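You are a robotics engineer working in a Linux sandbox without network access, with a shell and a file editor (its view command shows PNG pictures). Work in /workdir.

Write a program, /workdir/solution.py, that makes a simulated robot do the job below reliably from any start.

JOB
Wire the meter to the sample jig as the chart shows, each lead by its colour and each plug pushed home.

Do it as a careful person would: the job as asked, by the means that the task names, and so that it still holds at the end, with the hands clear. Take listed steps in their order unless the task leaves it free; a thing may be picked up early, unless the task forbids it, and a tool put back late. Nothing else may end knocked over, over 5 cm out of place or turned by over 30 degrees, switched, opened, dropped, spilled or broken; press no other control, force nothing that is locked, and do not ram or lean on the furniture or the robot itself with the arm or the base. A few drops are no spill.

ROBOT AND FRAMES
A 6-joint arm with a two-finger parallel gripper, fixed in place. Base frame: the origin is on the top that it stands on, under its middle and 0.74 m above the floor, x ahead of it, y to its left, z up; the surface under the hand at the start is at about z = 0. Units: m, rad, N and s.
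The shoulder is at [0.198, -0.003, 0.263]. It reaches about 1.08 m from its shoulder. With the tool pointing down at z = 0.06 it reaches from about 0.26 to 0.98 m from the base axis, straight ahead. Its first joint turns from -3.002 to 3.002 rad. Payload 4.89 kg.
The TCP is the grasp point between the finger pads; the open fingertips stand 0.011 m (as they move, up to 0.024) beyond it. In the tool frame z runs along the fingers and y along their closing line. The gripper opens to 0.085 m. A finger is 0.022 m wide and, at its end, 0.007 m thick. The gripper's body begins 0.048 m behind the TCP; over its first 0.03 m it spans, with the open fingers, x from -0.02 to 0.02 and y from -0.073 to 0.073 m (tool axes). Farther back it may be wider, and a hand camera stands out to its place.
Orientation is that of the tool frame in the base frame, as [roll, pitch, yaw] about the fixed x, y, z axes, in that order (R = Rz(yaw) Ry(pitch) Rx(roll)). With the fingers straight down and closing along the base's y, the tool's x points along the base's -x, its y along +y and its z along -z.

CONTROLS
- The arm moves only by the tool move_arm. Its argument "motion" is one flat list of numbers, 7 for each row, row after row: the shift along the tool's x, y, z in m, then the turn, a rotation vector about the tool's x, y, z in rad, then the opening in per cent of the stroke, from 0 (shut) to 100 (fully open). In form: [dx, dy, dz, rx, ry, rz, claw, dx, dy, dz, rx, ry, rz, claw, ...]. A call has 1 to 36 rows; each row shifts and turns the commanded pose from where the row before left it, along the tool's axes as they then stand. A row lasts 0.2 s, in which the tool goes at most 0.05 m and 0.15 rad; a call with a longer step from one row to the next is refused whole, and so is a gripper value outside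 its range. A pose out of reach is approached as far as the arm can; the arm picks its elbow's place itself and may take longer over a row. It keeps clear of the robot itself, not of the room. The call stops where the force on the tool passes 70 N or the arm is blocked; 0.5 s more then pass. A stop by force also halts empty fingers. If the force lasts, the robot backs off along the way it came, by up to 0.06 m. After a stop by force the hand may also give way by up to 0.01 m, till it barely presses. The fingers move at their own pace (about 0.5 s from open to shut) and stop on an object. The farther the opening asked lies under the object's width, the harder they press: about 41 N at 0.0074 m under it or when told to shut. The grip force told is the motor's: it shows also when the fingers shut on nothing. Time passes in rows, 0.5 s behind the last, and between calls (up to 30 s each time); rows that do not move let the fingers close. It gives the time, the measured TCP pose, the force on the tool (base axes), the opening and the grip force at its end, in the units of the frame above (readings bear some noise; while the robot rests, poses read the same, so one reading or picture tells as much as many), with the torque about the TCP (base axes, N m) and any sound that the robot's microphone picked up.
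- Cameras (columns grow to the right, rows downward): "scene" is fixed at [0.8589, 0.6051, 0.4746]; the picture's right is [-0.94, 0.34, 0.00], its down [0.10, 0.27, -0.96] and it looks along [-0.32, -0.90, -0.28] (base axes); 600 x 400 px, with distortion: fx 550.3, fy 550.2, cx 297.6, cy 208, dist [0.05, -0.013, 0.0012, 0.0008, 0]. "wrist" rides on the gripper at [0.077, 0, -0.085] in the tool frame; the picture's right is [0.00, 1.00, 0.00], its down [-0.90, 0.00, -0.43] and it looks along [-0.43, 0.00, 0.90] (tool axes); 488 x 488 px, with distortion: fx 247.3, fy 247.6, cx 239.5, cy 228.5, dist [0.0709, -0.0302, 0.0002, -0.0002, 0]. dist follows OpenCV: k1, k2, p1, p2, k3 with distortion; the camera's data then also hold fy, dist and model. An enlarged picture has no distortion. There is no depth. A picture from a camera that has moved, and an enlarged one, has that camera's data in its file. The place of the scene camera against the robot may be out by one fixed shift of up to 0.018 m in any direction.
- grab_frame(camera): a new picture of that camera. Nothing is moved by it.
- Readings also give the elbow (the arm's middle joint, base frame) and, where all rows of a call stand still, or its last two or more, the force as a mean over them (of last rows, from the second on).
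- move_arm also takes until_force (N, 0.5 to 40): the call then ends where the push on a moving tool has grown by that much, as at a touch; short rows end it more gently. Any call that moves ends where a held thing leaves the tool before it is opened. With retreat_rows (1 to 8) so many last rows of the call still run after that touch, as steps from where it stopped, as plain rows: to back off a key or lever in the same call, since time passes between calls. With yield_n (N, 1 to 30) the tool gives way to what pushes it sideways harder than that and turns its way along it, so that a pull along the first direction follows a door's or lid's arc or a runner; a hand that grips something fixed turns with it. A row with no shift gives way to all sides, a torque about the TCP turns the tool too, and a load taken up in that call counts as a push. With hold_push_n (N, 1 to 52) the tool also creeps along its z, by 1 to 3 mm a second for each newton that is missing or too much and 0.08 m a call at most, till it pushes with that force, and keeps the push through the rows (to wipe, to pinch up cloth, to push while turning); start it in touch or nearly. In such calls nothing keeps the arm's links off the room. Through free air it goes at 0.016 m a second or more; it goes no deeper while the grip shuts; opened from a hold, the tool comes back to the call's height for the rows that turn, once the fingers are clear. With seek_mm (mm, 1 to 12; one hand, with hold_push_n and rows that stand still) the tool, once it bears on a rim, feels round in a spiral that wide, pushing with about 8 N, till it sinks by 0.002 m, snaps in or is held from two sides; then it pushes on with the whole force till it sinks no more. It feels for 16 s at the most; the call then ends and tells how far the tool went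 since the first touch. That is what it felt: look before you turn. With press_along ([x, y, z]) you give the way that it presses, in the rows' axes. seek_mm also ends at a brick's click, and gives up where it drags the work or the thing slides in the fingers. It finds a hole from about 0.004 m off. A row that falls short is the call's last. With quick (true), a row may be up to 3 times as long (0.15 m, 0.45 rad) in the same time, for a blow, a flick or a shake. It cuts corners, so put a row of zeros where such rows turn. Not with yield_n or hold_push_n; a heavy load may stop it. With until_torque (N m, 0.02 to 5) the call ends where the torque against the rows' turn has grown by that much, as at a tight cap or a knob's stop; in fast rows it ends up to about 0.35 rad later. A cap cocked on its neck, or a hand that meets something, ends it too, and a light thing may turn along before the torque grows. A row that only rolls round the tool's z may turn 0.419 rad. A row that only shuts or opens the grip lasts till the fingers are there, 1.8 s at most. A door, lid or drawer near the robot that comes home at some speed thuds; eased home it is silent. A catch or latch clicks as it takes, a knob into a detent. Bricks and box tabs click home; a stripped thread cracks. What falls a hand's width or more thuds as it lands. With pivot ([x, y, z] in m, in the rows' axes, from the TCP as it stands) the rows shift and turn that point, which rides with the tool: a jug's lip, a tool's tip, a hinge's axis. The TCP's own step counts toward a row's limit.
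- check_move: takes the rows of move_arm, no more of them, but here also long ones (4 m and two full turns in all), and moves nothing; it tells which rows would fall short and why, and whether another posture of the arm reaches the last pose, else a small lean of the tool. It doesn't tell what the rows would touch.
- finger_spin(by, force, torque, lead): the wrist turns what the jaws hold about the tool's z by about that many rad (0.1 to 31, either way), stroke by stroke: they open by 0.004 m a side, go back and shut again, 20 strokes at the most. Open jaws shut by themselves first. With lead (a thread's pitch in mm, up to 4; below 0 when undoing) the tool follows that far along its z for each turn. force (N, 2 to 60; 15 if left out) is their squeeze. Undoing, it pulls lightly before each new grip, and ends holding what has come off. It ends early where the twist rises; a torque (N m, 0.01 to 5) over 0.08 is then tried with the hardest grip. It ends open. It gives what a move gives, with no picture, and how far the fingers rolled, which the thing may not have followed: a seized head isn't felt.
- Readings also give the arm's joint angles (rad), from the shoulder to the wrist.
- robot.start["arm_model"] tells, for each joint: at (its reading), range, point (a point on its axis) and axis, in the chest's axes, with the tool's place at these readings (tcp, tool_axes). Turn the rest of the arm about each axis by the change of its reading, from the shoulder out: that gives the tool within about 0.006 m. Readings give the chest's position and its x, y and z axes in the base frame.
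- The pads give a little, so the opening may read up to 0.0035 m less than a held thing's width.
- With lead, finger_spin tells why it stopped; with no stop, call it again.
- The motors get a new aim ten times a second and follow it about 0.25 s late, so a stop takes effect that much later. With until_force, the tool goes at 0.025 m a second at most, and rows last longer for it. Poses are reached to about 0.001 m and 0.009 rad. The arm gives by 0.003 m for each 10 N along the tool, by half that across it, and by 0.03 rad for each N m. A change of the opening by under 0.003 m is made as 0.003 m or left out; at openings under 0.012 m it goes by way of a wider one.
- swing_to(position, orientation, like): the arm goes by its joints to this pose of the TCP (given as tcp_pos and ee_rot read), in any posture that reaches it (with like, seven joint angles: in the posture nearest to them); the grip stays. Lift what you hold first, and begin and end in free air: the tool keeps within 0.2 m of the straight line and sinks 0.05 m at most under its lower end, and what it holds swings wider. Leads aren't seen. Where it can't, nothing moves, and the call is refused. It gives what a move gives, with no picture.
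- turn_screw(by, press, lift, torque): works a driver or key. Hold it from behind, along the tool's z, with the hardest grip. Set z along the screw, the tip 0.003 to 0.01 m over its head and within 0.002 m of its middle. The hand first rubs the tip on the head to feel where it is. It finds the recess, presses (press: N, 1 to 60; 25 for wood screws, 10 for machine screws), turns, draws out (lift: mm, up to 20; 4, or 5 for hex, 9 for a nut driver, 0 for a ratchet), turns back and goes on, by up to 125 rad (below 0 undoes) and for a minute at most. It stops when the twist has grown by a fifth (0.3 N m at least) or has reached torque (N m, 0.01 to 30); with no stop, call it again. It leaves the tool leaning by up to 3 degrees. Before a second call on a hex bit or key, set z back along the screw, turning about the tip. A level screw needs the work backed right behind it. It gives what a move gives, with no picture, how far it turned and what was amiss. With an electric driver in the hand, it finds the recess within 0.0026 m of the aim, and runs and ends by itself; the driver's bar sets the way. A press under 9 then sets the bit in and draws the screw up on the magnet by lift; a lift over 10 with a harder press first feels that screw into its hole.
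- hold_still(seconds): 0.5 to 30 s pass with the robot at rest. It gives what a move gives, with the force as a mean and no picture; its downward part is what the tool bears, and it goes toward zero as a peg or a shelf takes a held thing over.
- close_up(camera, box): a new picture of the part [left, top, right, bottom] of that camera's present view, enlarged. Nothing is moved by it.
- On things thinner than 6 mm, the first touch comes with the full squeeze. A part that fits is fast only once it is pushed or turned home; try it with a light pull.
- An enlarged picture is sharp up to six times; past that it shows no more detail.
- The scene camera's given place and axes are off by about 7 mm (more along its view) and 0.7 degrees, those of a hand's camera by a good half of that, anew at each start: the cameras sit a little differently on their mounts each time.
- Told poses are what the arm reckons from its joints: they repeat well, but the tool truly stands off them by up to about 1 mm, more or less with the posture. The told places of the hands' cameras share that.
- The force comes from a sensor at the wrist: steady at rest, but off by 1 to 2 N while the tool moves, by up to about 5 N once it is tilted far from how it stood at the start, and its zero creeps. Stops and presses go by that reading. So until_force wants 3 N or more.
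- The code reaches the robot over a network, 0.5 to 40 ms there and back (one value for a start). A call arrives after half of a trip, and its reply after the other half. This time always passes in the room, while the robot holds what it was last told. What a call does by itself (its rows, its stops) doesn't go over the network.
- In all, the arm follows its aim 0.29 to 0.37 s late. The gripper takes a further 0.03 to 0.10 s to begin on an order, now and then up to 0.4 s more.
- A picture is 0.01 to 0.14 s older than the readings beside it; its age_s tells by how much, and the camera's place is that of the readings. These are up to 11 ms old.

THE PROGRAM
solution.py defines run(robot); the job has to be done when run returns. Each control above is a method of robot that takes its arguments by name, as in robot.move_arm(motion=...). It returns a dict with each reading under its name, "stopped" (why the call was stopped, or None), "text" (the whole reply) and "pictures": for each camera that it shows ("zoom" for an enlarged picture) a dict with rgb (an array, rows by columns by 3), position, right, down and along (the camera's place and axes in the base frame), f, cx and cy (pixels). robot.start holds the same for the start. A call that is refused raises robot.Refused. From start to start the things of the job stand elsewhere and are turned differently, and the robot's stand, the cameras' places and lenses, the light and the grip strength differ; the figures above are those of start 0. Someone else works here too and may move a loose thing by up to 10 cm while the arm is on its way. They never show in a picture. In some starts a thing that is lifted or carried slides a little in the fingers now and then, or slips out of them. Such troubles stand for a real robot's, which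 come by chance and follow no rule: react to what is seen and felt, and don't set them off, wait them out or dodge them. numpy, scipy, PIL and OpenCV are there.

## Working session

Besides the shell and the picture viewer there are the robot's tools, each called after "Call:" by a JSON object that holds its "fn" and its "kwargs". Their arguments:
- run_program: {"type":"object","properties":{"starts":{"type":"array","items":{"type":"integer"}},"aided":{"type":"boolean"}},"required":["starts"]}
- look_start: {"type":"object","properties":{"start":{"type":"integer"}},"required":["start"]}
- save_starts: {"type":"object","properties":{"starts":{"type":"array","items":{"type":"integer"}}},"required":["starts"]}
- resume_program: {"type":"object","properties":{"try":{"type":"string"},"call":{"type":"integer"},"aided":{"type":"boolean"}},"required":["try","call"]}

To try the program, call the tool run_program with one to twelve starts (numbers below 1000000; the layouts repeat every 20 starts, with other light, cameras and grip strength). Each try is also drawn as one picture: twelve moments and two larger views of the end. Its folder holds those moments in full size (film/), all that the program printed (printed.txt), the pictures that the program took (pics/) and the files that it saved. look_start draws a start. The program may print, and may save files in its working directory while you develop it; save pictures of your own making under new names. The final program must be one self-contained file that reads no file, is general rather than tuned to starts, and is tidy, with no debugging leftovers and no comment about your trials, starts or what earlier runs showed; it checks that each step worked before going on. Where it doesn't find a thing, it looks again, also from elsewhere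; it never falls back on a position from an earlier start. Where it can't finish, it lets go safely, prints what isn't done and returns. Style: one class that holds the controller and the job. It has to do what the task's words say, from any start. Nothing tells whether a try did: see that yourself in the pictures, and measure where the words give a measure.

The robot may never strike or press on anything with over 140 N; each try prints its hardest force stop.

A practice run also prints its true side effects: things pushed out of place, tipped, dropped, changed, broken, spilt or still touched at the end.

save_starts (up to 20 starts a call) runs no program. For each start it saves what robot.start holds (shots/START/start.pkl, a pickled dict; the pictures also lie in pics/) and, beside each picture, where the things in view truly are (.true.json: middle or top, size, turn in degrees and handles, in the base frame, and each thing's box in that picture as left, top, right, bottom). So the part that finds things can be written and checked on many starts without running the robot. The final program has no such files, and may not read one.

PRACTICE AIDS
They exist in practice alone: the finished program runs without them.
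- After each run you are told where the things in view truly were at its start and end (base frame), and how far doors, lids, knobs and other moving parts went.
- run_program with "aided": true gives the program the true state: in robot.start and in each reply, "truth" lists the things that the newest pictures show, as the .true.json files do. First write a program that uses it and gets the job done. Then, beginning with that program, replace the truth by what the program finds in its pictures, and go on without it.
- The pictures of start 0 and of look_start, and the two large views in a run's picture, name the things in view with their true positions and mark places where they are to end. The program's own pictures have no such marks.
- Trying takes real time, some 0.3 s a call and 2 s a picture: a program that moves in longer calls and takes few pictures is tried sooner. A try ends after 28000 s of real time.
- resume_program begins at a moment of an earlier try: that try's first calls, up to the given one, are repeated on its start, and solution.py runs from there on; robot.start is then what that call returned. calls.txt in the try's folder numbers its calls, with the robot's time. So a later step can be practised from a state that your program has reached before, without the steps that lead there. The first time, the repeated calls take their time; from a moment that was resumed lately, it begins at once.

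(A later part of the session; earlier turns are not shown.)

```bash
cd /workdir; cat src/e_find.py src/f_grip.py
```

```text
    # ------------------------------------------------------------------ the instruments

    def find_instruments(self):
        """Finds both rows of sockets, which of them is the jig's, and which way they face."""
        self.glide(np.r_[self.aim[0][:2], max(self.aim[0][2], 0.42)], step=0.04)
        start = self.aim[0]
        rows = find_rows(find_rings(self.robot.start["pictures"]["scene"], start, 0.9, PANEL_HEIGHT))
        targets = [np.mean(rows, axis=(0, 1))] if rows else []
        targets += [0.6 * level(heading(start) + turn) for turn in (0, 0.6, -0.6, 1.2, -1.2, 1.8, -1.8)]
        for target in targets:
            for yaw in (None, heading(target), heading(target) + np.pi / 2):
                if not self.view_from(target, 0.46, UP, yaw):
                    continue
                picture = self.snapshot()
                rows = find_rows(find_rings(picture, target, 0.6, PANEL_HEIGHT))
                if len(rows) == 2:
                    return self.tell_apart(picture, rows)
                if not rows:
                    break
                target = np.mean(rows, axis=(0, 1))
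        raise Trouble("the meter and the jig weren't found")

    def tell_apart(self, picture, rows):
        """The jig's blue case lies behind its sockets; the other row is the meter's."""
        across = unit(np.cross(rows[0][4] - rows[0][0], UP))
        blueness = {}
        for k, row in enumerate(rows):
            for way in (-1, 1):
                points = row - way * across * np.array([0.055, 0.09, 0.125])[:, None, None]
                colour = read_pixels(picture["rgb"], project(picture, points)) + 20.0
                blueness[k, way] = np.percentile(colour[..., 2] / colour[..., 0], 70)
        jig, way = max(blueness, key=blueness.get)
        along = np.cross(UP, way * across)
        self.set_sockets(np.vstack([row[np.argsort(row @ along)] for row in (rows[1 - jig], rows[jig])]))

    def set_sockets(self, sockets):
        along = unit(sockets[4] - sockets[0] + sockets[9] - sockets[5])
        self.sockets = sockets
        self.origin = sockets.mean(axis=0) - PANEL_HEIGHT * UP
        self.bench = np.array([along, np.cross(along, UP), UP])

    def calibrate(self):
        """Measures the sockets and the wrist camera's seat together, from views all round."""
        sightings = []
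        for socket, distance, lean, turn in ((7, 0.3, 0.2, 0.0), (7, 0.2, 0.1, -1.4), (7, 0.21, 1.0, 0.2),
                                             (2, 0.21, 1.0, 0.5), (2, 0.2, 0.1, 1.4), (2, 0.3, -0.2, 0.0)):
            if not self.view_from(self.sockets[socket], distance, UP + lean * self.bench[1],
                                  heading(-self.bench[1]) + turn):
                continue
            picture, axes = self.snapshot(), self.measured()[1]
            numbers, pixels = self.sight_sockets(picture)
            if len(numbers) >= 3:
                sightings.append((picture, axes, self.mount_error, numbers, pixels))
                self.adjust(sightings)
        seen = np.concatenate([[]] + [sighting[3] for sighting in sightings])
        if len(sightings) < 4 or not (seen < 5).any() or not (seen >= 5).any():
            raise Trouble("the sockets couldn't be measured")

    def sight_sockets(self, picture):
        """The numbers of the sockets that a picture shows clearly, and their pixel places."""
        rings = find_rings(picture, self.origin, 0.35, self.sockets[0, 2])
        expected = self.sockets.copy()
        for row in find_rows(rings):
            shifts = row[2] - self.sockets[[2, 7]]
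            expected = self.sockets + shifts[norm(shifts).argmin()]
        numbers, pixels = [], []
        for ring in rings:
            distances = norm(expected - ring)
            middle = fit_ring(picture, ring) if distances.min() < 0.015 else None
            if middle is not None:
                numbers.append(distances.argmin())
                pixels.append(project(picture, middle))
        return np.array(numbers), np.array(pixels)

    def adjust(self, sightings):
        """Fits the camera's seat and two straight rows of sockets to all sightings."""
        def rows(x):
            steps = PITCH * np.arange(-2, 3)[:, None] * level(x[5])
            return np.vstack([[x[0], x[1], x[4]] + steps, [x[2], x[3], x[4]] + steps])

        def misfit(x):
            sockets, plays = rows(x[6:12]), x[12:].reshape(-1, 6)
            terms = [x[:6] / np.repeat([0.004, 0.007], 3), (x[6:12] - first) / 0.02,
                     (plays / np.repeat([0.0004, 0.0008], 3)).ravel()]
            for (picture, axes, known, numbers, pixels), play in zip(sightings, plays):
                view = remounted(picture, axes, x[:6] + play - known)
                scale = norm(sockets[numbers] - view["position"])[:, None] / view["f"]
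                terms.append(((project(view, sockets[numbers]) - pixels) * scale / 0.0001).ravel())
            return np.concatenate(terms)

        first = np.r_[self.sockets[2, :2], self.sockets[7], heading(self.bench[0])]
        x = least_squares(misfit, np.r_[self.mount_error, first, np.zeros(6 * len(sightings))],
                          x_scale=0.001, max_nfev=20).x
        self.mount_error = x[:6]
        self.set_sockets(rows(x[6:12]))

    # ------------------------------------------------------------------ the chart

    def read_chart(self):
        """Learns from the chart which two sockets each colour of lead has to join."""
        for along, lean, distance in ((0, 1.0, 0.42), (-0.13, 1.5, 0.4), (0.13, 0.7, 0.4), (0, 2.0, 0.34)):
            panels = [self.panel_labels(self.sockets[k:k + 5], lean - 1) for k in (0, 5)]
            if not self.view_from(self.spot(along, -0.27, 0.13), distance, UP + lean * self.bench[1],
                                  heading(-self.bench[1])):
                continue
            picture = self.snapshot()
            colours, mapping = find_table(colour_shares(picture["rgb"], self.white))
            if colours:
                corners = table_pixels(mapping, ROW_SIZE * list(product((-0.6, 1.6), (-1, 5))))
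                rays = np.c_[(corners - [picture["cx"], picture["cy"]]) / picture["f"], np.ones(4)]
                picture = self.snapshot(picture["position"] + rays @ camera_axes(picture))
                colours, mapping = find_table(colour_shares(picture["rgb"], self.white))
            if colours:
                meter, jig = map(pair_labels, chart_labels(picture, mapping), panels)
                if meter and jig:
                    self.wanted = {colour: (meter[row], 5 + jig[row]) for row, colour in enumerate(colours)}
                    return
        raise Trouble("the chart couldn't be read")

    def panel_labels(self, sockets, lean):
        """The lettering in front of a row of sockets."""
        labels = sockets + LABEL_OFFSET * self.bench[1]
        self.view_from(labels[2], 0.26, UP + lean * self.bench[1], heading(-self.bench[1]))
        picture = self.snapshot(labels[2] + 0.13 * np.outer([-1, 1], self.bench[0]))
        cells = [plane_grid(label, self.bench[1], self.bench[0], (-0.0125, 0.0125), (-0.022, 0.022), 0.0004)
                 for label in labels]
        return np.array([lettering(read_pixels(picture["rgb"], project(picture, cell))) for cell in cells])

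    # ------------------------------------------------------------------ the leads

    def study_bench(self):
        """Takes the bench top's colour and its front edge, and lays out the map's cells."""
        if not self.view_from(self.spot(0, 0.2), 0.4, UP, heading(-self.bench[1])):
            raise Trouble("the bench can't be viewed")
        picture = self.snapshot()
        strip = plane_grid(self.origin, self.bench[1], self.bench[0], (0.08, 0.33), (-0.3, 0.3), 0.001)
        colours = read_pixels(picture["rgb"], project(picture, strip)) + 1.0
        self.white = np.median(colours[:100], axis=(0, 1))
        ratio = colours / self.white
        bare = (np.ptp(ratio, axis=2) < 0.06 * ratio.mean(axis=2)) & (ratio.mean(axis=2) > 0.6)
        self.table_edge = 0.08 + 0.001 * np.cumsum(bare.mean(axis=1) - 0.25).argmax()
        self.cells = plane_grid(self.origin, self.bench[1], self.bench[0],
                                (CASE_BACK, self.table_edge + 0.025), (-0.58, 0.58), 0.001)
        self.cells[..., 2] = self.ground(self.cells) + 2 * CORD_RADIUS
        self.cell_places = self.on_bench(self.cells)

    def ground(self, points):
        """The height of the bench top, or of an instrument's, under each point."""
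        on_case = box_distance(self.on_bench(points) * [1, 1, 0], self.cases()) < 0
        return self.origin[2] + PANEL_HEIGHT * on_case

    def map_pixels(self, points):
        return 1000 * (self.on_bench(points) - self.cell_places[0, 0])[..., :2]

    def survey(self, places=(-0.3, 0.0, 0.3), front=0.1, lean=0.0):
        """Maps the leads from above, finds their loose plugs and notes sockets that stand empty."""
        self.maps = {name: np.zeros(self.cells.shape[:2], np.float32) for name in COLOURS + ["dark", "brass"]}
        self.seen_from = np.full(self.cells.shape[:2], np.inf)
        for along in sorted(places, reverse=bool(self.on_bench(self.aim[0])[0] > 0)):
            target = self.spot(along, front)
            if self.view_from(target, 0.45, UP + lean * self.bench[1], heading(-self.bench[1])):
                picture = self.close_look(target, 0.23)
                self.add_to_map(picture)
                self.note_empty_sockets(picture)
        self.plugs = {colour: self.loose_plugs(colour) for colour in self.wanted}

    def note_empty_sockets(self, picture):
        """A socket whose whole ring and hole show has no plug in it."""
        for ring in find_rings(picture, self.origin, 0.26, self.sockets[0, 2]):
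            self.seated -= {k for k in self.seated if norm(self.sockets[k] - ring) < 0.004}

    def add_to_map(self, picture):
        """Enters what a picture shows better than the earlier ones did."""
        coarse = np.argwhere(in_view(picture, self.cells[::10, ::10]))
        if not len(coarse):
            return
        part = tuple(slice(max(low - 10, 0), high + 10)
                     for low, high in zip(10 * coarse.min(axis=0), 10 * coarse.max(axis=0)))
        cells = self.cells[part]
        rays = cells - picture["position"]
        local = rays @ self.aim[1]
        at_case_top = cells + rays * (self.sockets[0, 2] - cells[..., 2:]) / rays[..., 2:]
        clear = (local[..., 0] > -0.56 * local[..., 2]) & (self.ground(at_case_top) < cells[..., 2])
        better = clear & in_view(picture, cells, 2) & (norm(rays) < self.seen_from[part])
        self.seen_from[part][better] = norm(rays)[better]
        pixels = project(picture, cells)
        for colour in COLOURS + ["brass"]:
            layer = self.maps["dark" if colour == "black" else colour]
            layer[part][better] = read_pixels(picture["shares"][colour], pixels)[better]
        panel = (self.cell_places[..., 2] > PANEL_HEIGHT) & (self.cell_places[..., 1] > -0.05)
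        self.maps["black"] = narrow_parts(np.where(panel | np.isinf(self.seen_from), 1, self.maps["dark"]))

    def open_sockets(self, colour):
        return [k for k in self.wanted[colour] if k not in self.seated]

    def tries(self, plug, step=None):
        """How often a step, or any step, has been tried in vain on a plug where it now lies."""
        return sum(step in (None, tried) and other.colour == plug.colour and norm(other.face - plug.face) < 0.02
                   for tried, other in self.tried)

    def loose_plugs(self, colour):
        """The plugs of a lead that are still to go in, from left to right."""
        missing = len(self.open_sockets(colour))
        if not missing:
            return []
        plugs = []
        for _, cell, way in find_plugs(self.maps[colour], self.maps["brass"]):
            middle = self.cells[tuple(cell)] + (BODY_RADIUS - 2 * CORD_RADIUS) * UP
            axis = way[0] * self.bench[1] + way[1] * self.bench[0]
            plug = Plug(colour, middle + axis * BODY_LENGTH / 2, axis)
            along, front, _ = self.on_bench(middle)
            by_clamps = along > 0 and front < -0.05 and middle[2] > PANEL_HEIGHT
            seated = any(norm(middle - self.sockets[k]) < 0.035 for k in self.wanted[colour] if k in self.seated)
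            if not by_clamps and not seated and self.tries(plug, self.measure) < 2:
                plugs.append(plug)
        return sorted(plugs[:missing], key=lambda plug: self.on_bench(plug.face)[0])

    def covered(self, colour):
        """Whether something lies across a lead: that parts its two plugs on the map."""
        pieces = ndimage.label(self.maps[colour] > 0.3, np.ones((3, 3)))[0]
        middles = [self.map_pixels(plug.middle) for plug in self.plugs[colour]]
        return len({pieces[round(row), round(column)] for column, row in middles}) > 1

    def measure(self, plug):
        """A loose plug's exact pose, from two close looks; None if it isn't there."""
        middle = plug.middle
        side = np.cross(plug.axis, UP)
        side *= np.sign(dot(side, self.bench[1]) + 1e-9)
        pictures = []
        for lean in (0.05, 0.7):
            if self.view_from(middle, 0.24, UP + lean * side, heading(-side)):
                pictures.append(self.close_look(middle, 0.06))
                if len(pictures) == 1:
                    self.add_to_map(pictures[0])
        if not pictures:
            return None
        lift = 0.004 if len(pictures) > 1 else 0.0002
        spread = np.diag([0.006, 0.006, lift, 30 * lift, 30 * lift, 0.25])
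        face, axis, match = fit_plug(pictures, plug.colour, plug.face, plug.axis, spread)
        if match < 0.3:
            return None
        middle = face - axis * BODY_LENGTH / 2
        lying = self.ground(middle) + BODY_RADIUS
        if middle[2] < lying + 0.001 and abs(axis[2]) < 0.13:
            axis = level(heading(axis))
            face = np.r_[middle[:2], lying] + axis * BODY_LENGTH / 2
        return Plug(plug.colour, face, axis)

    # ------------------------------------------------------------------ choosing a grip

    def clutter(self, colour, leave_out=None):
        """Distances on the map from the other leads' cords, and from loose plugs."""
        cords = np.any([self.maps[other] > 0.5 for other in COLOURS if other != colour], axis=0)
        plugs = np.zeros(cords.shape, np.uint8)
        for plug in sum(self.plugs.values(), []):
            ends = [tuple(self.map_pixels(plug.face + reach * plug.axis).round().astype(int).tolist())
                    for reach in (PIN_LENGTH, 0, -0.005, 0.004 - BODY_LENGTH)]
            if leave_out is None or plug.colour != colour or norm(plug.face - leave_out.face) > 0.02:
                cv2.line(plugs, *ends[:2], 1, 4)
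                cv2.line(plugs, *ends[2:], 1, 13)
        if leave_out is not None:
            ends = [self.map_pixels(leave_out.face + reach * leave_out.axis).round().astype(int).tolist()
                    for reach in (PIN_LENGTH, 0)]
            cords = cv2.line(cords.astype(np.uint8), *ends, 0, 8) > 0
        return [(0.001 * cv2.distanceTransform((~mask).astype(np.uint8), cv2.DIST_L2, 3))
                for mask in (cords, plugs > 0)]

    def lies_under_cord(self, plug, clutter):
        """Whether another lead's cord runs across a plug's body, and would be lifted with it."""
        spine = np.linspace(plug.middle + 0.01 * plug.axis, plug.middle - 0.02 * plug.axis, 16)
        return read_pixels(clutter[0], self.map_pixels(spine[None])).min() < 0.0005

    def best_grip(self, points, ways, radius, clutter, tilts, turns, costs=0.0, over_cords=False):
        """The best way to take a round thing at one of these points, where it runs along ways.

        The fingers reach down to the ground, or with over_cords just to the top of a cord on it.
        """
        points, ways = np.atleast_2d(points), np.atleast_2d(ways)
        which, tilt, turn, roll = (grid.ravel() for grid in np.meshgrid(
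            np.arange(len(points)), tilts, turns, [0, -0.09, 0.09, -0.18, 0.18]))
        point, ahead = points[which], level(heading(ways)[which] + turn)
        axes = turned(attitude(heading(-ahead), -tilt).transpose(0, 2, 1),
                      ahead[:, None], roll[:, None]).transpose(0, 2, 1)
        up = turned(UP, ahead, roll)
        skew = np.abs(np.tan(turn))
        opening = (2 * radius + 0.0065) * np.hypot(1, skew) + 0.016 * skew
        floor = np.maximum(self.ground(point) + (0.0045 if over_cords else 0.0007), point[:, 2] - 0.006)
        depth = point[:, 2] - floor - (opening / 2 + FINGER_THICKNESS) * np.abs(np.sin(roll))
        corner = np.stack([FINGER_HALF_WIDTH * np.sign(tilt), 0 * tilt, FINGER_END + 0 * tilt], 1)
        place = point - depth[:, None] * up - (axes @ corner[..., None])[..., 0]

        def room(distances, lengths):
            shares, lengths = (grid.ravel() for grid in np.meshgrid([-1, -0.7, -0.4, 0.4, 0.7, 1], lengths))
            across = np.cross(UP, ahead) * (opening[:, None] / 2 + FINGER_THICKNESS)
            marks = point[:, None] + shares[:, None] * across[:, None] + lengths[:, None] * ahead[:, None]
            return read_pixels(distances, self.map_pixels(marks)).min(axis=1)

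        upright = tilt == 0
        cord_room = np.where(upright, room(clutter[0], np.linspace(-0.011, 0.011, 7)),
                             room(clutter[0], np.linspace(-0.004, 0.009, 5)))
        plug_room = room(clutter[1], np.linspace(-0.011, 0.016, 8))
        cost = ((costs + np.zeros(len(points)))[which] + np.abs(tilt - tilts[0]) + 2 * skew + 3 * np.abs(roll)
                + 100 * np.maximum(0.004 - plug_room, 0) + 100 * np.maximum(0.004 - cord_room, 0))
        good = (plug_room > 0) & (over_cords | (cord_room > 0.0009))
        good &= depth > min(0.2 * radius, radius - 0.0018)
        for k in np.array_split(np.flatnonzero(good)[np.argsort(cost[good])], good.sum() // 60 + 1):
            for width in np.unique(opening[k].round(3)):
                same = k[opening[k].round(3) == width]
                good[same] = (self.workable(place[same], axes[same], 0.002, width)
                              & self.workable(place[same] + 0.05 * up[same], axes[same], 0.002, width))
            for best in k[good[k]]:
                return Grip(cost[best], place[best], axes[best], opening[best], up[best])
        return None

    def plugging_grip(self, plug, clutter):
        """A slanted grip from behind, with which a plug can be pushed in without winding its cord round the hand."""
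        if dot(plug.axis, self.bench[1]) < -0.5:
            return None
        return self.best_grip(plug.face - GRIP_DEPTH * plug.axis, plug.axis, BODY_RADIUS, clutter,
                              [0.61, 0.52], [0, -0.12, 0.12, -0.24, 0.24, -0.36, 0.36])

    def shifting_grip(self, plug, clutter):
        """A light grip from above, good enough to lay a plug elsewhere."""
        turns = np.add.outer([0, np.pi], [0, -0.25, 0.25, -0.5, 0.5]).ravel()
        grips = [self.best_grip(plug.middle, plug.axis, BODY_RADIUS, clutter, [0], turns, cost, over)
                 for cost, over in ((0.0, False), (0.3, True))]
        return min((grip for grip in grips if grip), key=lambda grip: grip.cost, default=None)

    def endwise_grip(self, plug, clutter):
        """A grip on both ends of a plug's body, over its pin and its sleeve, for one that lies close by a wall."""
        aside = unit(np.cross(UP, plug.axis))
        opening = BODY_LENGTH + 0.007
        for offset in sorted(np.arange(-0.008, 0.0081, 0.001), key=abs):
            place = plug.middle + offset * aside + (FINGER_END + 0.001) * UP
            marks = plane_grid(place, aside, plug.axis, (-0.011, 0.012), (-0.026, 0.027), 0.002)
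            if read_pixels(clutter[1], self.map_pixels(marks)).min() > 0:
                for way in sorted((aside, -aside), key=lambda way: -dot(way, self.bench[1])):
                    axes = attitude(heading(way), 0.0)
                    if self.workable([place, place + 0.05 * UP], [axes] * 2, 0.0015, opening).all():
                        return Grip(1.0, place, axes, opening, UP, BODY_LENGTH - 0.0025)
        return None

    def cord_grip(self, plug, clutter):
        """A grip on a plug's cord, as near to the plug as there is room for the fingers."""
        share = self.maps[plug.colour]
        smooth = cv2.GaussianBlur(share, (0, 0), 2.5)
        down, right = np.gradient(smooth)
        slant = 0.5 * np.arctan2(*(cv2.GaussianBlur(term, (0, 0), 4) for term in (
            2 * down * right, right * right - down * down)))
        ridge = ndimage.gaussian_laplace(share, 2.5)
        distance = norm(self.cells - plug.face)
        good = (share > 0.6) & (smooth < 0.85) & (ridge < 0.9 * ndimage.minimum_filter(ridge, 5))
        good &= (distance > 0.055) & (distance < 0.4) & (ridge < -0.02)
        good &= (self.cell_places[..., 1] < self.table_edge - 0.01) & (self.cell_places[..., 1] > -0.04)
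        points = (self.cells[good] - CORD_RADIUS * UP)[::4]
        if not len(points):
            return None
        ways = level(heading(self.bench[1]) - slant[good][::4])
        turns = np.add.outer([0, np.pi], [0, -0.4, 0.4]).ravel()
        return self.best_grip(points, ways, CORD_RADIUS + 0.0005, clutter, [0], turns, 8 * distance[good][::4])

    # ------------------------------------------------------------------ taking and laying down

    def take(self, grip, plug=None):
        """Shuts the fingers on what the grip is meant for; gives its width."""
        self.opening = grip.opening
        self.travel(grip.place + 0.04 * grip.up, grip.axes)
        self.rest()
        if plug and not self.shows(plug):
            raise Trouble(f"the {plug.colour} plug is no longer where it was")
        self.glide(grip.place - self.sag + 0.018 * grip.up, grip.axes, step=0.01)
        if self.glide(grip.place - self.sag, grip.axes, step=0.002, until_force=6):
            self.glide(self.aim[0] + 0.0005 * grip.up)
        self.set_opening(grip.shut)
        return self.reading["gripper_width"]

    def shows(self, plug):
        """Whether a new picture has the plug's colour where its body should be."""
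        picture = self.close_look(plug.middle, 0.03)
        inside = outline(plug.face, plug.axis, picture["position"], -0.002)
        return read_share(picture, picture["shares"][plug.colour], inside).mean() > 0.5

    def holds_plug(self, width=2 * BODY_RADIUS):
        return abs(self.reading["gripper_width"] - width) < 0.0018

    def let_go(self):
        """Opens the fingers and draws them back."""
        self.set_opening(min(max(self.reading["gripper_width"] + 0.009, 0.016), STROKE))
        self.draw_back(0.06)

    def in_hand(self, plug):
        """A plug's pose in tool axes once the fingers have shut on it and lined it up."""
        place, axes = self.hand()
        if self.holds_plug(BODY_LENGTH):
            return Plug(plug.colour, (plug.face - place) @ axes, plug.axis @ axes)
        held = (plug.face - GRIP_DEPTH * plug.axis - place) @ axes * [1, 0, 1]
        axis = unit(plug.axis @ axes * [1, 0, 1])
        return Plug(plug.colour, held + GRIP_DEPTH * axis, axis)

    def free_place(self, plug):
        """A clear place on the bench near a plug where it can be taken for plugging in."""
        here = self.on_bench(plug.face)
        along, front, turn = (grid.ravel() for grid in np.meshgrid(
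            np.clip(here[0], -0.3, 0.3) + np.arange(-0.12, 0.12, 0.008),
            np.arange(CASE_FRONT + 0.07, self.table_edge - 0.035, 0.005), [0, -0.3, 0.3]))
        outward = self.bench[0] * np.sign(dot(plug.axis, self.bench[0]) + 1e-9)
        faces, axes = self.spot(along, front, BODY_RADIUS), level(heading(outward) + turn)
        marks = faces[:, None] - np.linspace(-0.012, 0.04, 9)[:, None] * axes[:, None]
        room = read_pixels(np.minimum(*self.clutter(plug.colour, plug)), self.map_pixels(marks))
        room[:, :3] += 0.012
        shift = faces - plug.face
        cost = (norm(shift) + 0.5 * np.maximum(-shift @ plug.axis, 0) + 0.05 * np.abs(turn)
                + 15 * np.maximum(0.027 - room.min(axis=1), 0)
                + np.maximum(front - self.table_edge + 0.06, 0))
        for socket in self.seated.intersection(self.wanted[plug.colour]):
            cost += 10 * np.maximum(norm(faces - self.sockets[socket]) - LEAD_SPAN, 0)
        hands = attitude(heading(-axes), -0.61)
        for best in np.argsort(cost)[:400:4]:
            if self.workable(faces[best] + 0.02 * UP, hands[best], 0.008)[0]:
                return Plug(plug.colour, faces[best], axes[best])
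        raise Trouble(f"there is no free place for the {plug.colour} plug")

    def lay_down(self, held, goal, gap):
        """Lays the plug in the fingers on the bench, as near to a pose as the arm can."""
        tilt = np.clip(held.slant - np.pi / 2, -0.7, 0.7)
        options = [attitude(heading(-goal.axis), tilt)] if held.axis[0] < -0.5 else []
        options.append(attitude(heading(goal.axis) + heading(held.axis), 0.0))
        for axes in options:
            place = goal.face - axes @ held.face
            if self.workable(place + 0.02 * UP, axes, 0.0)[0]:
                self.travel(place + 0.03 * UP, axes, gap)
                break
        else:
            place = np.r_[self.aim[0][:2], self.ground(self.aim[0]) + FINGER_END]
        self.glide(place + 0.002 * UP, step=0.004, until_force=5)
        self.let_go()

    def shift_plug(self, plug, grip):
        """Lays an awkwardly placed plug in the clear."""
        goal = self.free_place(plug)
        self.take(grip, plug)
        if not self.holds_plug() and not self.holds_plug(BODY_LENGTH):
            raise Trouble(f"the {plug.colour} plug wasn't caught")
        held = self.in_hand(plug)
        if self.glide(self.aim[0] + 0.035 * grip.up, step=0.007):
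            raise Trouble(f"the {plug.colour} plug slipped out")
        self.lay_down(held, goal, 0.005)

    def pull_cord(self, plug, grip):
        """Draws a plug that the fingers can't get at into the open by its cord."""
        if not 0.001 < self.take(grip) < 0.0065:
            raise Trouble(f"the {plug.colour} cord wasn't caught")
        start = self.on_bench(self.aim[0])
        toward = self.on_bench(plug.face) - start
        length = norm(toward[:2])
        middle = (CASE_FRONT + self.table_edge) / 2
        height = max(0.8 * length, 0.07 if self.ground(plug.face) > 0.02 else 0.03)
        top = self.spot(np.clip(start[0], -0.3, 0.3), middle, FINGER_END + height)
        self.glide(self.aim[0] + 0.02 * grip.up, step=0.01)
        self.glide(self.raised((self.aim[0], self.aim[1]), self.aim[0][2] + 0.04 * (self.aim[0][2] < 0.06))[0])
        if not self.glide(top, step=0.005, until_force=7):
            away = -np.sign(toward[0]) * 0.35 * length * self.bench[0]
            self.glide(top + away - (height - 0.004) * UP, step=0.005, until_force=7)
        self.let_go()
```

```bash
cd /workdir; cat src/g_job.py; ls runs/030_start62 | head -120 | tr '\n' ' '
```

```text
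    # ------------------------------------------------------------------ plugging in

    def sight_held(self, held):
        """The pose of the plug in the fingers, corrected by a picture if that shows it clearly."""
        picture = self.close_look(self.aim[0] + self.aim[1] @ held.middle, 0.03)
        place, axes = self.hand()
        face, axis = place + axes @ (held.face * [1, 0, 1]), axes @ unit(held.axis * [1, 0, 1])
        normal = np.cross(axis, axes[:, 1])
        spread = np.zeros((5, 6))
        spread[:3, :3] = 0.001 * axes[:, 1], 0.002 * axis, 0.004 * normal
        spread[3:, 3:] = 0.12 * axes[:, 1], 0.04 * normal
        face, axis, match = fit_plug([picture], held.colour, face, axis, spread, pin=False, sides=False)
        return Plug(held.colour, (face - place) @ axes, axis @ axes) if match > 0.45 else held

    def expect_plug(self, held):
        if not self.holds_plug():
            raise Trouble(f"the {held.colour} plug slipped out")

    def upright_pose(self, held, socket):
        """Tool axes that hold the plug upright with room to push it into a socket."""
        if held.face[0] * held.axis[0] + held.face[2] * held.axis[2] < 0 or not 0.7 < held.slant < 1.25:
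            return None
        for turn in (0, 0.15, -0.15, 0.3, -0.3, 0.45, -0.45, 0.6, -0.6, 0.8, -0.8):
            axes = attitude(heading(-self.bench[1]) + turn, held.slant)
            home = self.sockets[socket] - axes @ held.face
            back = -level(heading(axes[:, 2]))
            places = home + np.array([0.002 * UP, 0.04 * UP + 0.04 * back])
            if self.workable(places, [axes] * 2, 0.001, 0.02).all():
                return axes
        return None

    def plug_in(self, plug, grip, socket):
        """Takes a plug from the bench and pushes it home."""
        overhead = None
        if self.view_from(self.sockets[socket], 0.28, UP, heading(-self.bench[1])):
            overhead = self.inspect_socket(socket, np.inf)[1]
        self.take(grip, plug)
        if not self.holds_plug():
            raise Trouble(f"the {plug.colour} plug wasn't caught")
        held = self.in_hand(plug)
        self.glide(self.aim[0] + 0.05 * grip.up, step=0.015)
        along = self.on_bench(self.sockets[socket])[0]
        for attempt, aside in enumerate((0, 0.05, -0.04, 0.025)):
            self.travel(self.spot(along + aside, 0.15, 0.13), attitude(heading(-self.bench[1]), 0.3))
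            self.rest()
            self.expect_plug(held)
            held = self.sight_held(held)
            axes = self.upright_pose(held, socket)
            if axes is None:
                break
            depth = self.enter(held, socket, axes, overhead, attempt)
            if depth < LEAST_DEPTH:
                self.back_off(0.04)
                continue
            if not self.press_home(socket, PIN_LENGTH - depth):
                if self.pull_out(held, socket):
                    continue
                if not self.press_home(socket, 0.0):
                    self.doubtful.add(plug.colour)
            self.seated.add(socket)
            self.set_opening(0.021)
            return self.back_off(0.0)
        side = 1 if socket >= 5 else -1
        guess = Plug(plug.colour, self.spot(along, 0.15), side * self.bench[0])
        self.lay_down(held, self.free_place(guess), TRAVEL_GAP)
        raise Trouble(f"the {plug.colour} plug didn't go in")

    def pin_tip(self, held):
        place, axes = self.hand()
        return place + axes @ held.tip

    def move_pin(self, held, point, step=0.008, **options):
        """Moves the tip of the held plug's pin straight to a point."""
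        return self.glide(point - self.sag - self.aim[1] @ held.tip, step=step, **options)

    def straighten(self, held):
        """Sights the held plug over a panel and stands it upright; a black one doesn't show there."""
        self.expect_plug(held)
        if held.colour == "black":
            return held
        held = self.sight_held(held)
        tilt = np.arccos(-self.aim[1][2, 2])
        axes = attitude(heading(self.aim[1][:, 2]), np.clip(held.slant, tilt - 0.12, tilt + 0.06))
        self.glide(self.aim[0] + (self.aim[1] - axes) @ held.tip, axes)
        return held

    def inspect_socket(self, socket, window):
        """A socket's middle, and the way to push off a cord that crosses its ring, if any.

        window is the half width of the view that the fingers leave.
        """
        middle = self.sockets[socket]
        picture = self.snapshot(middle + 0.04 * np.vstack([self.bench[:2], -self.bench[:2]]))
        seen = fit_ring(picture, middle)
        if seen is not None and norm(seen - middle) < 0.003:
            middle = seen
        spokes = level(np.arange(60) * np.pi / 30)
        marks = np.linspace(0.005, 0.0077 if seen is None else 0.0083, 5)[:, None, None] * spokes
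        paleness = (read_pixels(picture["rgb"], project(picture, middle + marks)) / self.white).min(axis=2)
        place, axes = self.hand()
        eye, targets = (picture["position"] - place) @ axes, (middle + marks - place) @ axes
        between = eye[1] + (targets[..., 1] - eye[1]) * (FINGER_END - eye[2]) / (targets[..., 2] - eye[2])
        blot = marks[(paleness < 0.55 * np.percentile(paleness, 85)) & (np.abs(between) < window)]
        if len(blot) < 6:
            return middle, None
        way = np.r_[np.linalg.eigh(np.cov(blot[:, :2].T))[1][:, 0], 0]
        return middle, way * np.sign(dot(way, blot.mean(axis=0) - 0.004 * self.bench[1]))

    def sweep(self, held, middle, way, reach):
        """Pushes cords off a socket with the held plug's pin, which ends low over the panel."""
        along, front, _ = self.bench @ way * reach
        end = middle + np.clip(along, -0.022, 0.022) * self.bench[0] + front * self.bench[1]
        start = middle - 0.015 * way
        self.move_pin(held, np.r_[start[:2], self.pin_tip(held)[2]])
        self.move_pin(held, start + 0.01 * UP)
        self.move_pin(held, start - 0.003 * UP, step=0.001, until_force=3)
        height = np.clip(self.pin_tip(held)[2] - middle[2], -0.002, 0.003) + 0.0013
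        self.move_pin(held, start + height * UP)
        self.move_pin(held, end + height * UP, step=0.004, until_force=4)
        self.move_pin(held, middle + (height + 0.003) * UP)

    def wiggle(self, held, point):
        """Moves the pin out from a point and back, four ways, so that cords hooked under the plug spring free."""
        self.move_pin(held, np.r_[point[:2], self.pin_tip(held)[2]])
        self.move_pin(held, point)
        place, axes = self.aim
        stroke = np.array([1, 2, 3, 4, 4, 3, 2, 1, 0])[:, None] / 4
        places = np.vstack([place + stroke * (reach @ self.bench[:2])
                            for reach in ([-0.013, 0], [0.013, 0], [0, -0.016], [0, 0.022])])
        self.follow(places, [axes] * len(places), until_force=5)

    def enter(self, held, socket, axes, overhead, attempt):
        """Clears a socket of cords and sets the held plug's pin into it; tells how deep it went.

        overhead is the way to push a cord that was seen above the socket, if any.
        """
        self.travel(self.sockets[socket] + LOOK_HEIGHT * UP - axes @ held.tip, axes)
        self.rest()
        middle, way = self.inspect_socket(socket, 0.0045)
        way = overhead if way is None else way
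        held = self.straighten(held)
        if attempt and (way is None or attempt > 1):
            way = self.bench[1] * (-1) ** attempt
        if way is not None:
            self.sweep(held, middle, way, 0.04 if attempt else 0.03)
        self.wiggle(held, middle + 0.0035 * UP)
        if way is not None:
            held = self.straighten(held)
        self.heard = ""
        self.move_pin(held, middle + 0.004 * UP)
        for force, step in ((10, 0.0015), (16, 0.0007)):
            self.move_pin(held, middle - 0.02 * UP, step=step, until_force=force)
            self.expect_plug(held)
            depth = middle[2] - self.pin_tip(held)[2]
            if not 0.002 < depth < 1.5 * LEAST_DEPTH:
                break
        return depth

    def finger_corner(self):
        place, axes = self.hand()
        return place + axes @ [-FINGER_HALF_WIDTH, 0, FINGER_END]

    def move_corner(self, point, step=0.008, **options):
        """Moves the slanted fingers' lower corner straight to a point."""
        return self.glide(point - self.sag - self.aim[1] @ [-FINGER_HALF_WIDTH, 0, FINGER_END],
                          step=step, **options)

    def bear_down(self, socket, force, rows, lean=0.0):
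        """Pushes down on a plug with a steady force; tells how far above home the fingers then stand.

        Leaning the push ahead makes up for the way that the arm gives.
        """
        axes = self.aim[1]
        way = unit(lean * level(heading(axes[:, 2])) - UP)
        self.follow([self.aim[0]] * rows, [axes] * rows, hold_push_n=force,
                    press_along=[float(x) for x in way @ axes])
        self.aim = self.measured()[0], axes
        return self.finger_corner()[2] - self.sockets[socket][2] - SHOULDER_HEIGHT

    def feel_shoulder(self, socket, least):
        """Sets the fingers on the shoulder of a plug that stands in its socket; tells how far above home."""
        shoulder = self.sockets[socket] + SHOULDER_HEIGHT * UP
        ahead = level(heading(self.aim[1][:, 2]))
        for height in np.arange(least + 0.004, PIN_LENGTH + 0.004, 0.003):
            self.set_opening(0.019)
            corner = self.finger_corner()
            corner += ahead * (dot(shoulder - corner, ahead) + 0.001)
            self.move_corner(np.r_[corner[:2], shoulder[2] + height])
            self.set_opening(SLEEVE_OPENING)
            if not self.holds_plug():
                break
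        return self.bear_down(socket, 5, 3)

    def press_home(self, socket, standing):
        """Presses on the shoulder of a plug that stands in its socket; tells whether it is home.

        It is when it has snapped in, sits low, and doesn't spring back as it would off a cord under it.
        """
        for least in (standing, 0.0, 0.0):
            self.feel_shoulder(socket, least)
            self.set_opening(0.0)
            _, pressed, eased = (self.bear_down(socket, force, 6, 0.2) for force in (32, 50, 3))
            self.glide(self.aim[0] + 0.002 * UP)
            if "snap" in self.heard and abs(eased) < 0.003 and eased - pressed < 0.0008:
                return True
        return False

    def back_off(self, rise):
        """Raises the hand, then draws it out along its fingers from under any cord."""
        self.glide(self.aim[0] + rise * UP, step=0.006)
        self.draw_back(0.1 - rise)

    def pull_out(self, held, socket):
        """Takes a plug that won't go home as it was held before, and pulls; tells whether it came out."""
        face = self.sockets[socket] + (self.feel_shoulder(socket, 0.0) + 0.002) * UP
        self.glide(self.aim[0] + 0.002 * UP)
        self.set_opening(0.019)
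        self.move_pin(held, face - PIN_LENGTH * UP, step=0.003, until_force=8)
        self.set_opening(0.0)
        for _ in range(6):
            if not self.holds_plug():
                return False
            self.glide(self.aim[0] + 0.004 * UP, step=0.002)
        self.back_off(0.02)
        return True

    def shake_off(self):
        """Opens the hand and tips it to both sides, low over the bench, so that no cord stays on it."""
        rolls = Rotation.from_rotvec(np.outer(np.linspace(-0.8, 0.8, 9), [1, 0, 0])).as_matrix()
        tipped = attitude(heading(-self.bench[1]), 0.0) @ rolls
        places = self.spot(np.linspace(-0.25, 0.25, 21), 0.16, 0.17)
        for place in places[np.argsort(norm(places - self.aim[0]))]:
            if self.workable([place] * len(tipped), tipped, 0.01).all():
                self.travel(place, tipped[4])
                self.opening = STROKE
                for axes in tipped[[0, -1]]:
                    self.glide(place, axes)
                    self.rest(2)
                self.opening = 0.021
                return

    # ------------------------------------------------------------------ the job

    def next_plug(self):
        """The plug to deal with now and its socket; None if no loose plug is in sight."""
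        options = []
        for colour, plugs in self.plugs.items():
            sockets = sorted(self.open_sockets(colour), key=lambda k: self.on_bench(self.sockets[k])[0])
            if not plugs:
                continue
            if len(plugs) < len(sockets):
                sockets = [min(sockets, key=lambda k: norm(self.sockets[k] - plugs[0].face))]
            lead_cost = 4 * self.covered(colour) + 2 * self.setbacks[colour] ** 2
            lead_cost += 10 * (len(self.open_sockets(colour)) - len(plugs))
            lead_cost -= 30 * (len(self.open_sockets(colour)) == 1)
            clutters = [self.clutter(colour, plug) for plug in plugs]
            grips = list(map(self.plugging_grip, plugs, clutters))
            lead_cost += sum(grip.cost if grip else 3 for grip in grips)
            lead_cost += 35 * any(map(self.lies_under_cord, plugs, clutters))
            for k, (plug, socket) in enumerate(zip(plugs, sockets)):
                cost, ready = lead_cost + (1 if grips[k] is None else 0), True
                if len(plugs) == 2:
                    other = plugs[1 - k].face - self.sockets[socket]
                    drawn = self.on_bench(self.sockets[socket] + other * min(1, LEAD_SPAN / norm(other)))
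                    cornered = abs(drawn[0]) < 0.33 and drawn[1] < CASE_FRONT + 0.045
                    cost += 10 * max(norm(other) - LEAD_SPAN, 0) + 5 * cornered
                    ready = not cornered
                plug, socket = (plug, socket) if ready else (plugs[1 - k], None)
                options.append((cost + 2 * self.tries(plug), plug, socket))
        return min(options, key=lambda option: option[0])[1:] if options else None

    def deal_with(self, plug, socket):
        """Plugs a plug in if it lies well for that and has a socket, else brings it into the clear."""
        seen = self.measure(plug)
        if seen is None:
            self.tried.append((self.measure, plug))
            raise Trouble(f"the {plug.colour} plug wasn't seen from near")
        clutter = self.clutter(seen.colour, seen)
        ways = {} if socket is None else {self.plugging_grip: partial(self.plug_in, socket=socket)}
        if self.lies_under_cord(seen, clutter):
            ways = {self.cord_grip: self.pull_cord, **ways}
        ways.update({self.shifting_grip: self.shift_plug, self.endwise_grip: self.shift_plug,
                     self.cord_grip: self.pull_cord})
        for find_grip in sorted(ways, key=partial(self.tries, seen)):
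            grip = find_grip(seen, clutter)
            if grip:
                self.tried.append((find_grip, seen))
                return ways[find_grip](seen, grip)
        self.tried.append((self.deal_with, seen))
        raise Trouble(f"the {plug.colour} plug can't be got at")

    def draw_out(self, colour):
        """Pulls at the free end of a lead whose plug doesn't show anywhere."""
        anchor = np.mean([self.sockets[k] for k in self.wanted[colour] if k in self.seated] or [self.origin], axis=0)
        cord = self.cells[(self.maps[colour] > 0.8) & (self.cell_places[..., 1] > -0.04)
                          & (self.cell_places[..., 1] < self.table_edge) & (norm(self.cells - anchor) < 0.5)]
        end = Plug(colour, cord[norm(cord - anchor).argmax()], self.bench[0]) if len(cord) else None
        grip = end and self.cord_grip(end, self.clutter(colour))
        if not grip:
            raise Trouble(f"a {colour} plug wasn't found")
        self.pull_cord(end, grip)

    def lost_lead(self, choice):
        """The colour of a lead whose missing plug has to be found before going on, if any."""
        lost = [colour for colour in self.wanted if self.open_sockets(colour) and not self.plugs[colour]]
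        if choice:
            lost = [colour for colour in lost if len(self.open_sockets(colour)) == 1 and self.setbacks[colour] < 3]
        return min(lost, key=self.setbacks.get, default=None)

    def advance(self):
        """Looks over the bench and takes the job one step on."""
        for view in ((), ((-0.42, -0.15, 0.15, 0.42), 0.14, 0.5), ((-0.2, 0.2), 0.03, 0.0), ()):
            self.survey(*view)
            choice = self.next_plug()
            lost = self.lost_lead(choice)
            if not lost:
                break
        if not (self.attempt(self.draw_out, lost) if lost else self.attempt(self.deal_with, *choice)):
            self.setbacks[lost or choice[0].colour] += 1
        self.attempt(self.shake_off)

    def attempt(self, step, *arguments):
        """Does a step and tells whether it worked; frees the hand if it didn't."""
        try:
            step(*arguments)
        except (Trouble, self.robot.Refused) as trouble:
            print(f"Setback: {trouble}.")
            self.recover()
            return False
        return True

    def recover(self):
        """Frees the hand after a step that failed, setting down what it still holds."""
        self.aim = self.measured()
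        if self.opening + 0.0015 < self.reading["gripper_width"] < BODY_LENGTH + 0.002:
            height = self.aim[0][2] - FINGER_END - self.ground(self.aim[0])
            self.glide(self.aim[0] - max(height, 0) * UP, step=0.005, until_force=4)
        self.let_go()

    def check_wiring(self):
        """Looks at both panels; tells whether every socket still has its plug."""
        for middle in self.sockets[[2, 7]]:
            if self.view_from(middle, 0.3, UP + 0.3 * self.bench[1], heading(-self.bench[1])):
                self.note_empty_sockets(self.close_look(middle, 0.12))
        return len(self.seated) == len(self.sockets)

    def wire(self):
        """Does the job, or as much of it as can be done, and leaves the hand clear."""
        try:
            self.find_instruments()
            self.calibrate()
            self.study_bench()
            self.read_chart()
            for _ in range(MOST_STEPS):
                if len(self.seated) == len(self.sockets) and self.check_wiring():
                    break
                self.advance()
            self.view_from(self.spot(0, 0.15), 0.45, UP, heading(-self.bench[1]))
        except (Trouble, self.robot.Refused) as trouble:
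            print(f"Stopped: {trouble}.")
            self.recover()
        undone = [colour for colour in COLOURS
                  if colour not in self.wanted or self.open_sockets(colour) or colour in self.doubtful]
        print(f"Not fully wired: {', '.join(undone)}." if undone else "All five leads are wired as the chart shows.")


def run(robot):
    Wiring(robot).wire()
calls.txt film film.png fit_050.jpg fit_063.jpg fit_063.pkl fit_067.jpg fit_067.pkl fit_107.jpg fit_120.jpg fit_120.pkl fit_124.jpg fit_124.pkl fit_164.jpg fit_177.jpg fit_177.pkl fit_181.jpg fit_181.pkl fit_221.jpg fit_245.jpg fit_269.jpg fit_293.jpg fit_306.jpg fit_306.pkl fit_310.jpg fit_310.pkl fit_350.jpg fit_383.jpg fit_396.jpg fit_396.pkl fit_400.jpg fit_400.pkl fit_440.jpg fit_473.jpg fit_506.jpg fit_539.jpg fit_552.jpg fit_552.pkl fit_556.jpg fit_556.pkl fit_567.jpg fit_567.pkl fit_604.jpg fit_628.jpg fit_652.jpg fit_665.jpg fit_665.pkl fit_707.jpg fit_720.jpg fit_720.pkl log.txt map_044.png map_101.png map_158.png map_215.png map_239.png map_263.png map_287.png map_344.png map_377.png map_434.png map_467.png map_500.png map_533.png map_598.png map_622.png map_646.png map_701.png map_756.png map_765.png map_771.png map_780.png map_798.png map_807.png map_813.png map_822.png pics printed.txt ring_066.jpg ring_123.jpg ring_180.jpg ring_309.jpg ring_399.jpg ring_555.jpg ring_668.jpg ring_723.jpg shake_091.jpg shake_148.jpg shake_205.jpg shake_229.jpg shake_253.jpg shake_277.jpg shake_334.jpg shake_367.jpg shake_424.jpg shake_457.jpg shake_490.jpg shake_523.jpg shake_588.jpg shake_612.jpg shake_636.jpg shake_691.jpg shake_746.jpg shake_788.jpg shake_830.jpg solution.py state_050.z state_107.z state_164.z state_221.z state_245.z state_269.z state_293.z state_350.z state_383.z state_440.z state_473.z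 state_506.z state_539.z state_604.z 
```

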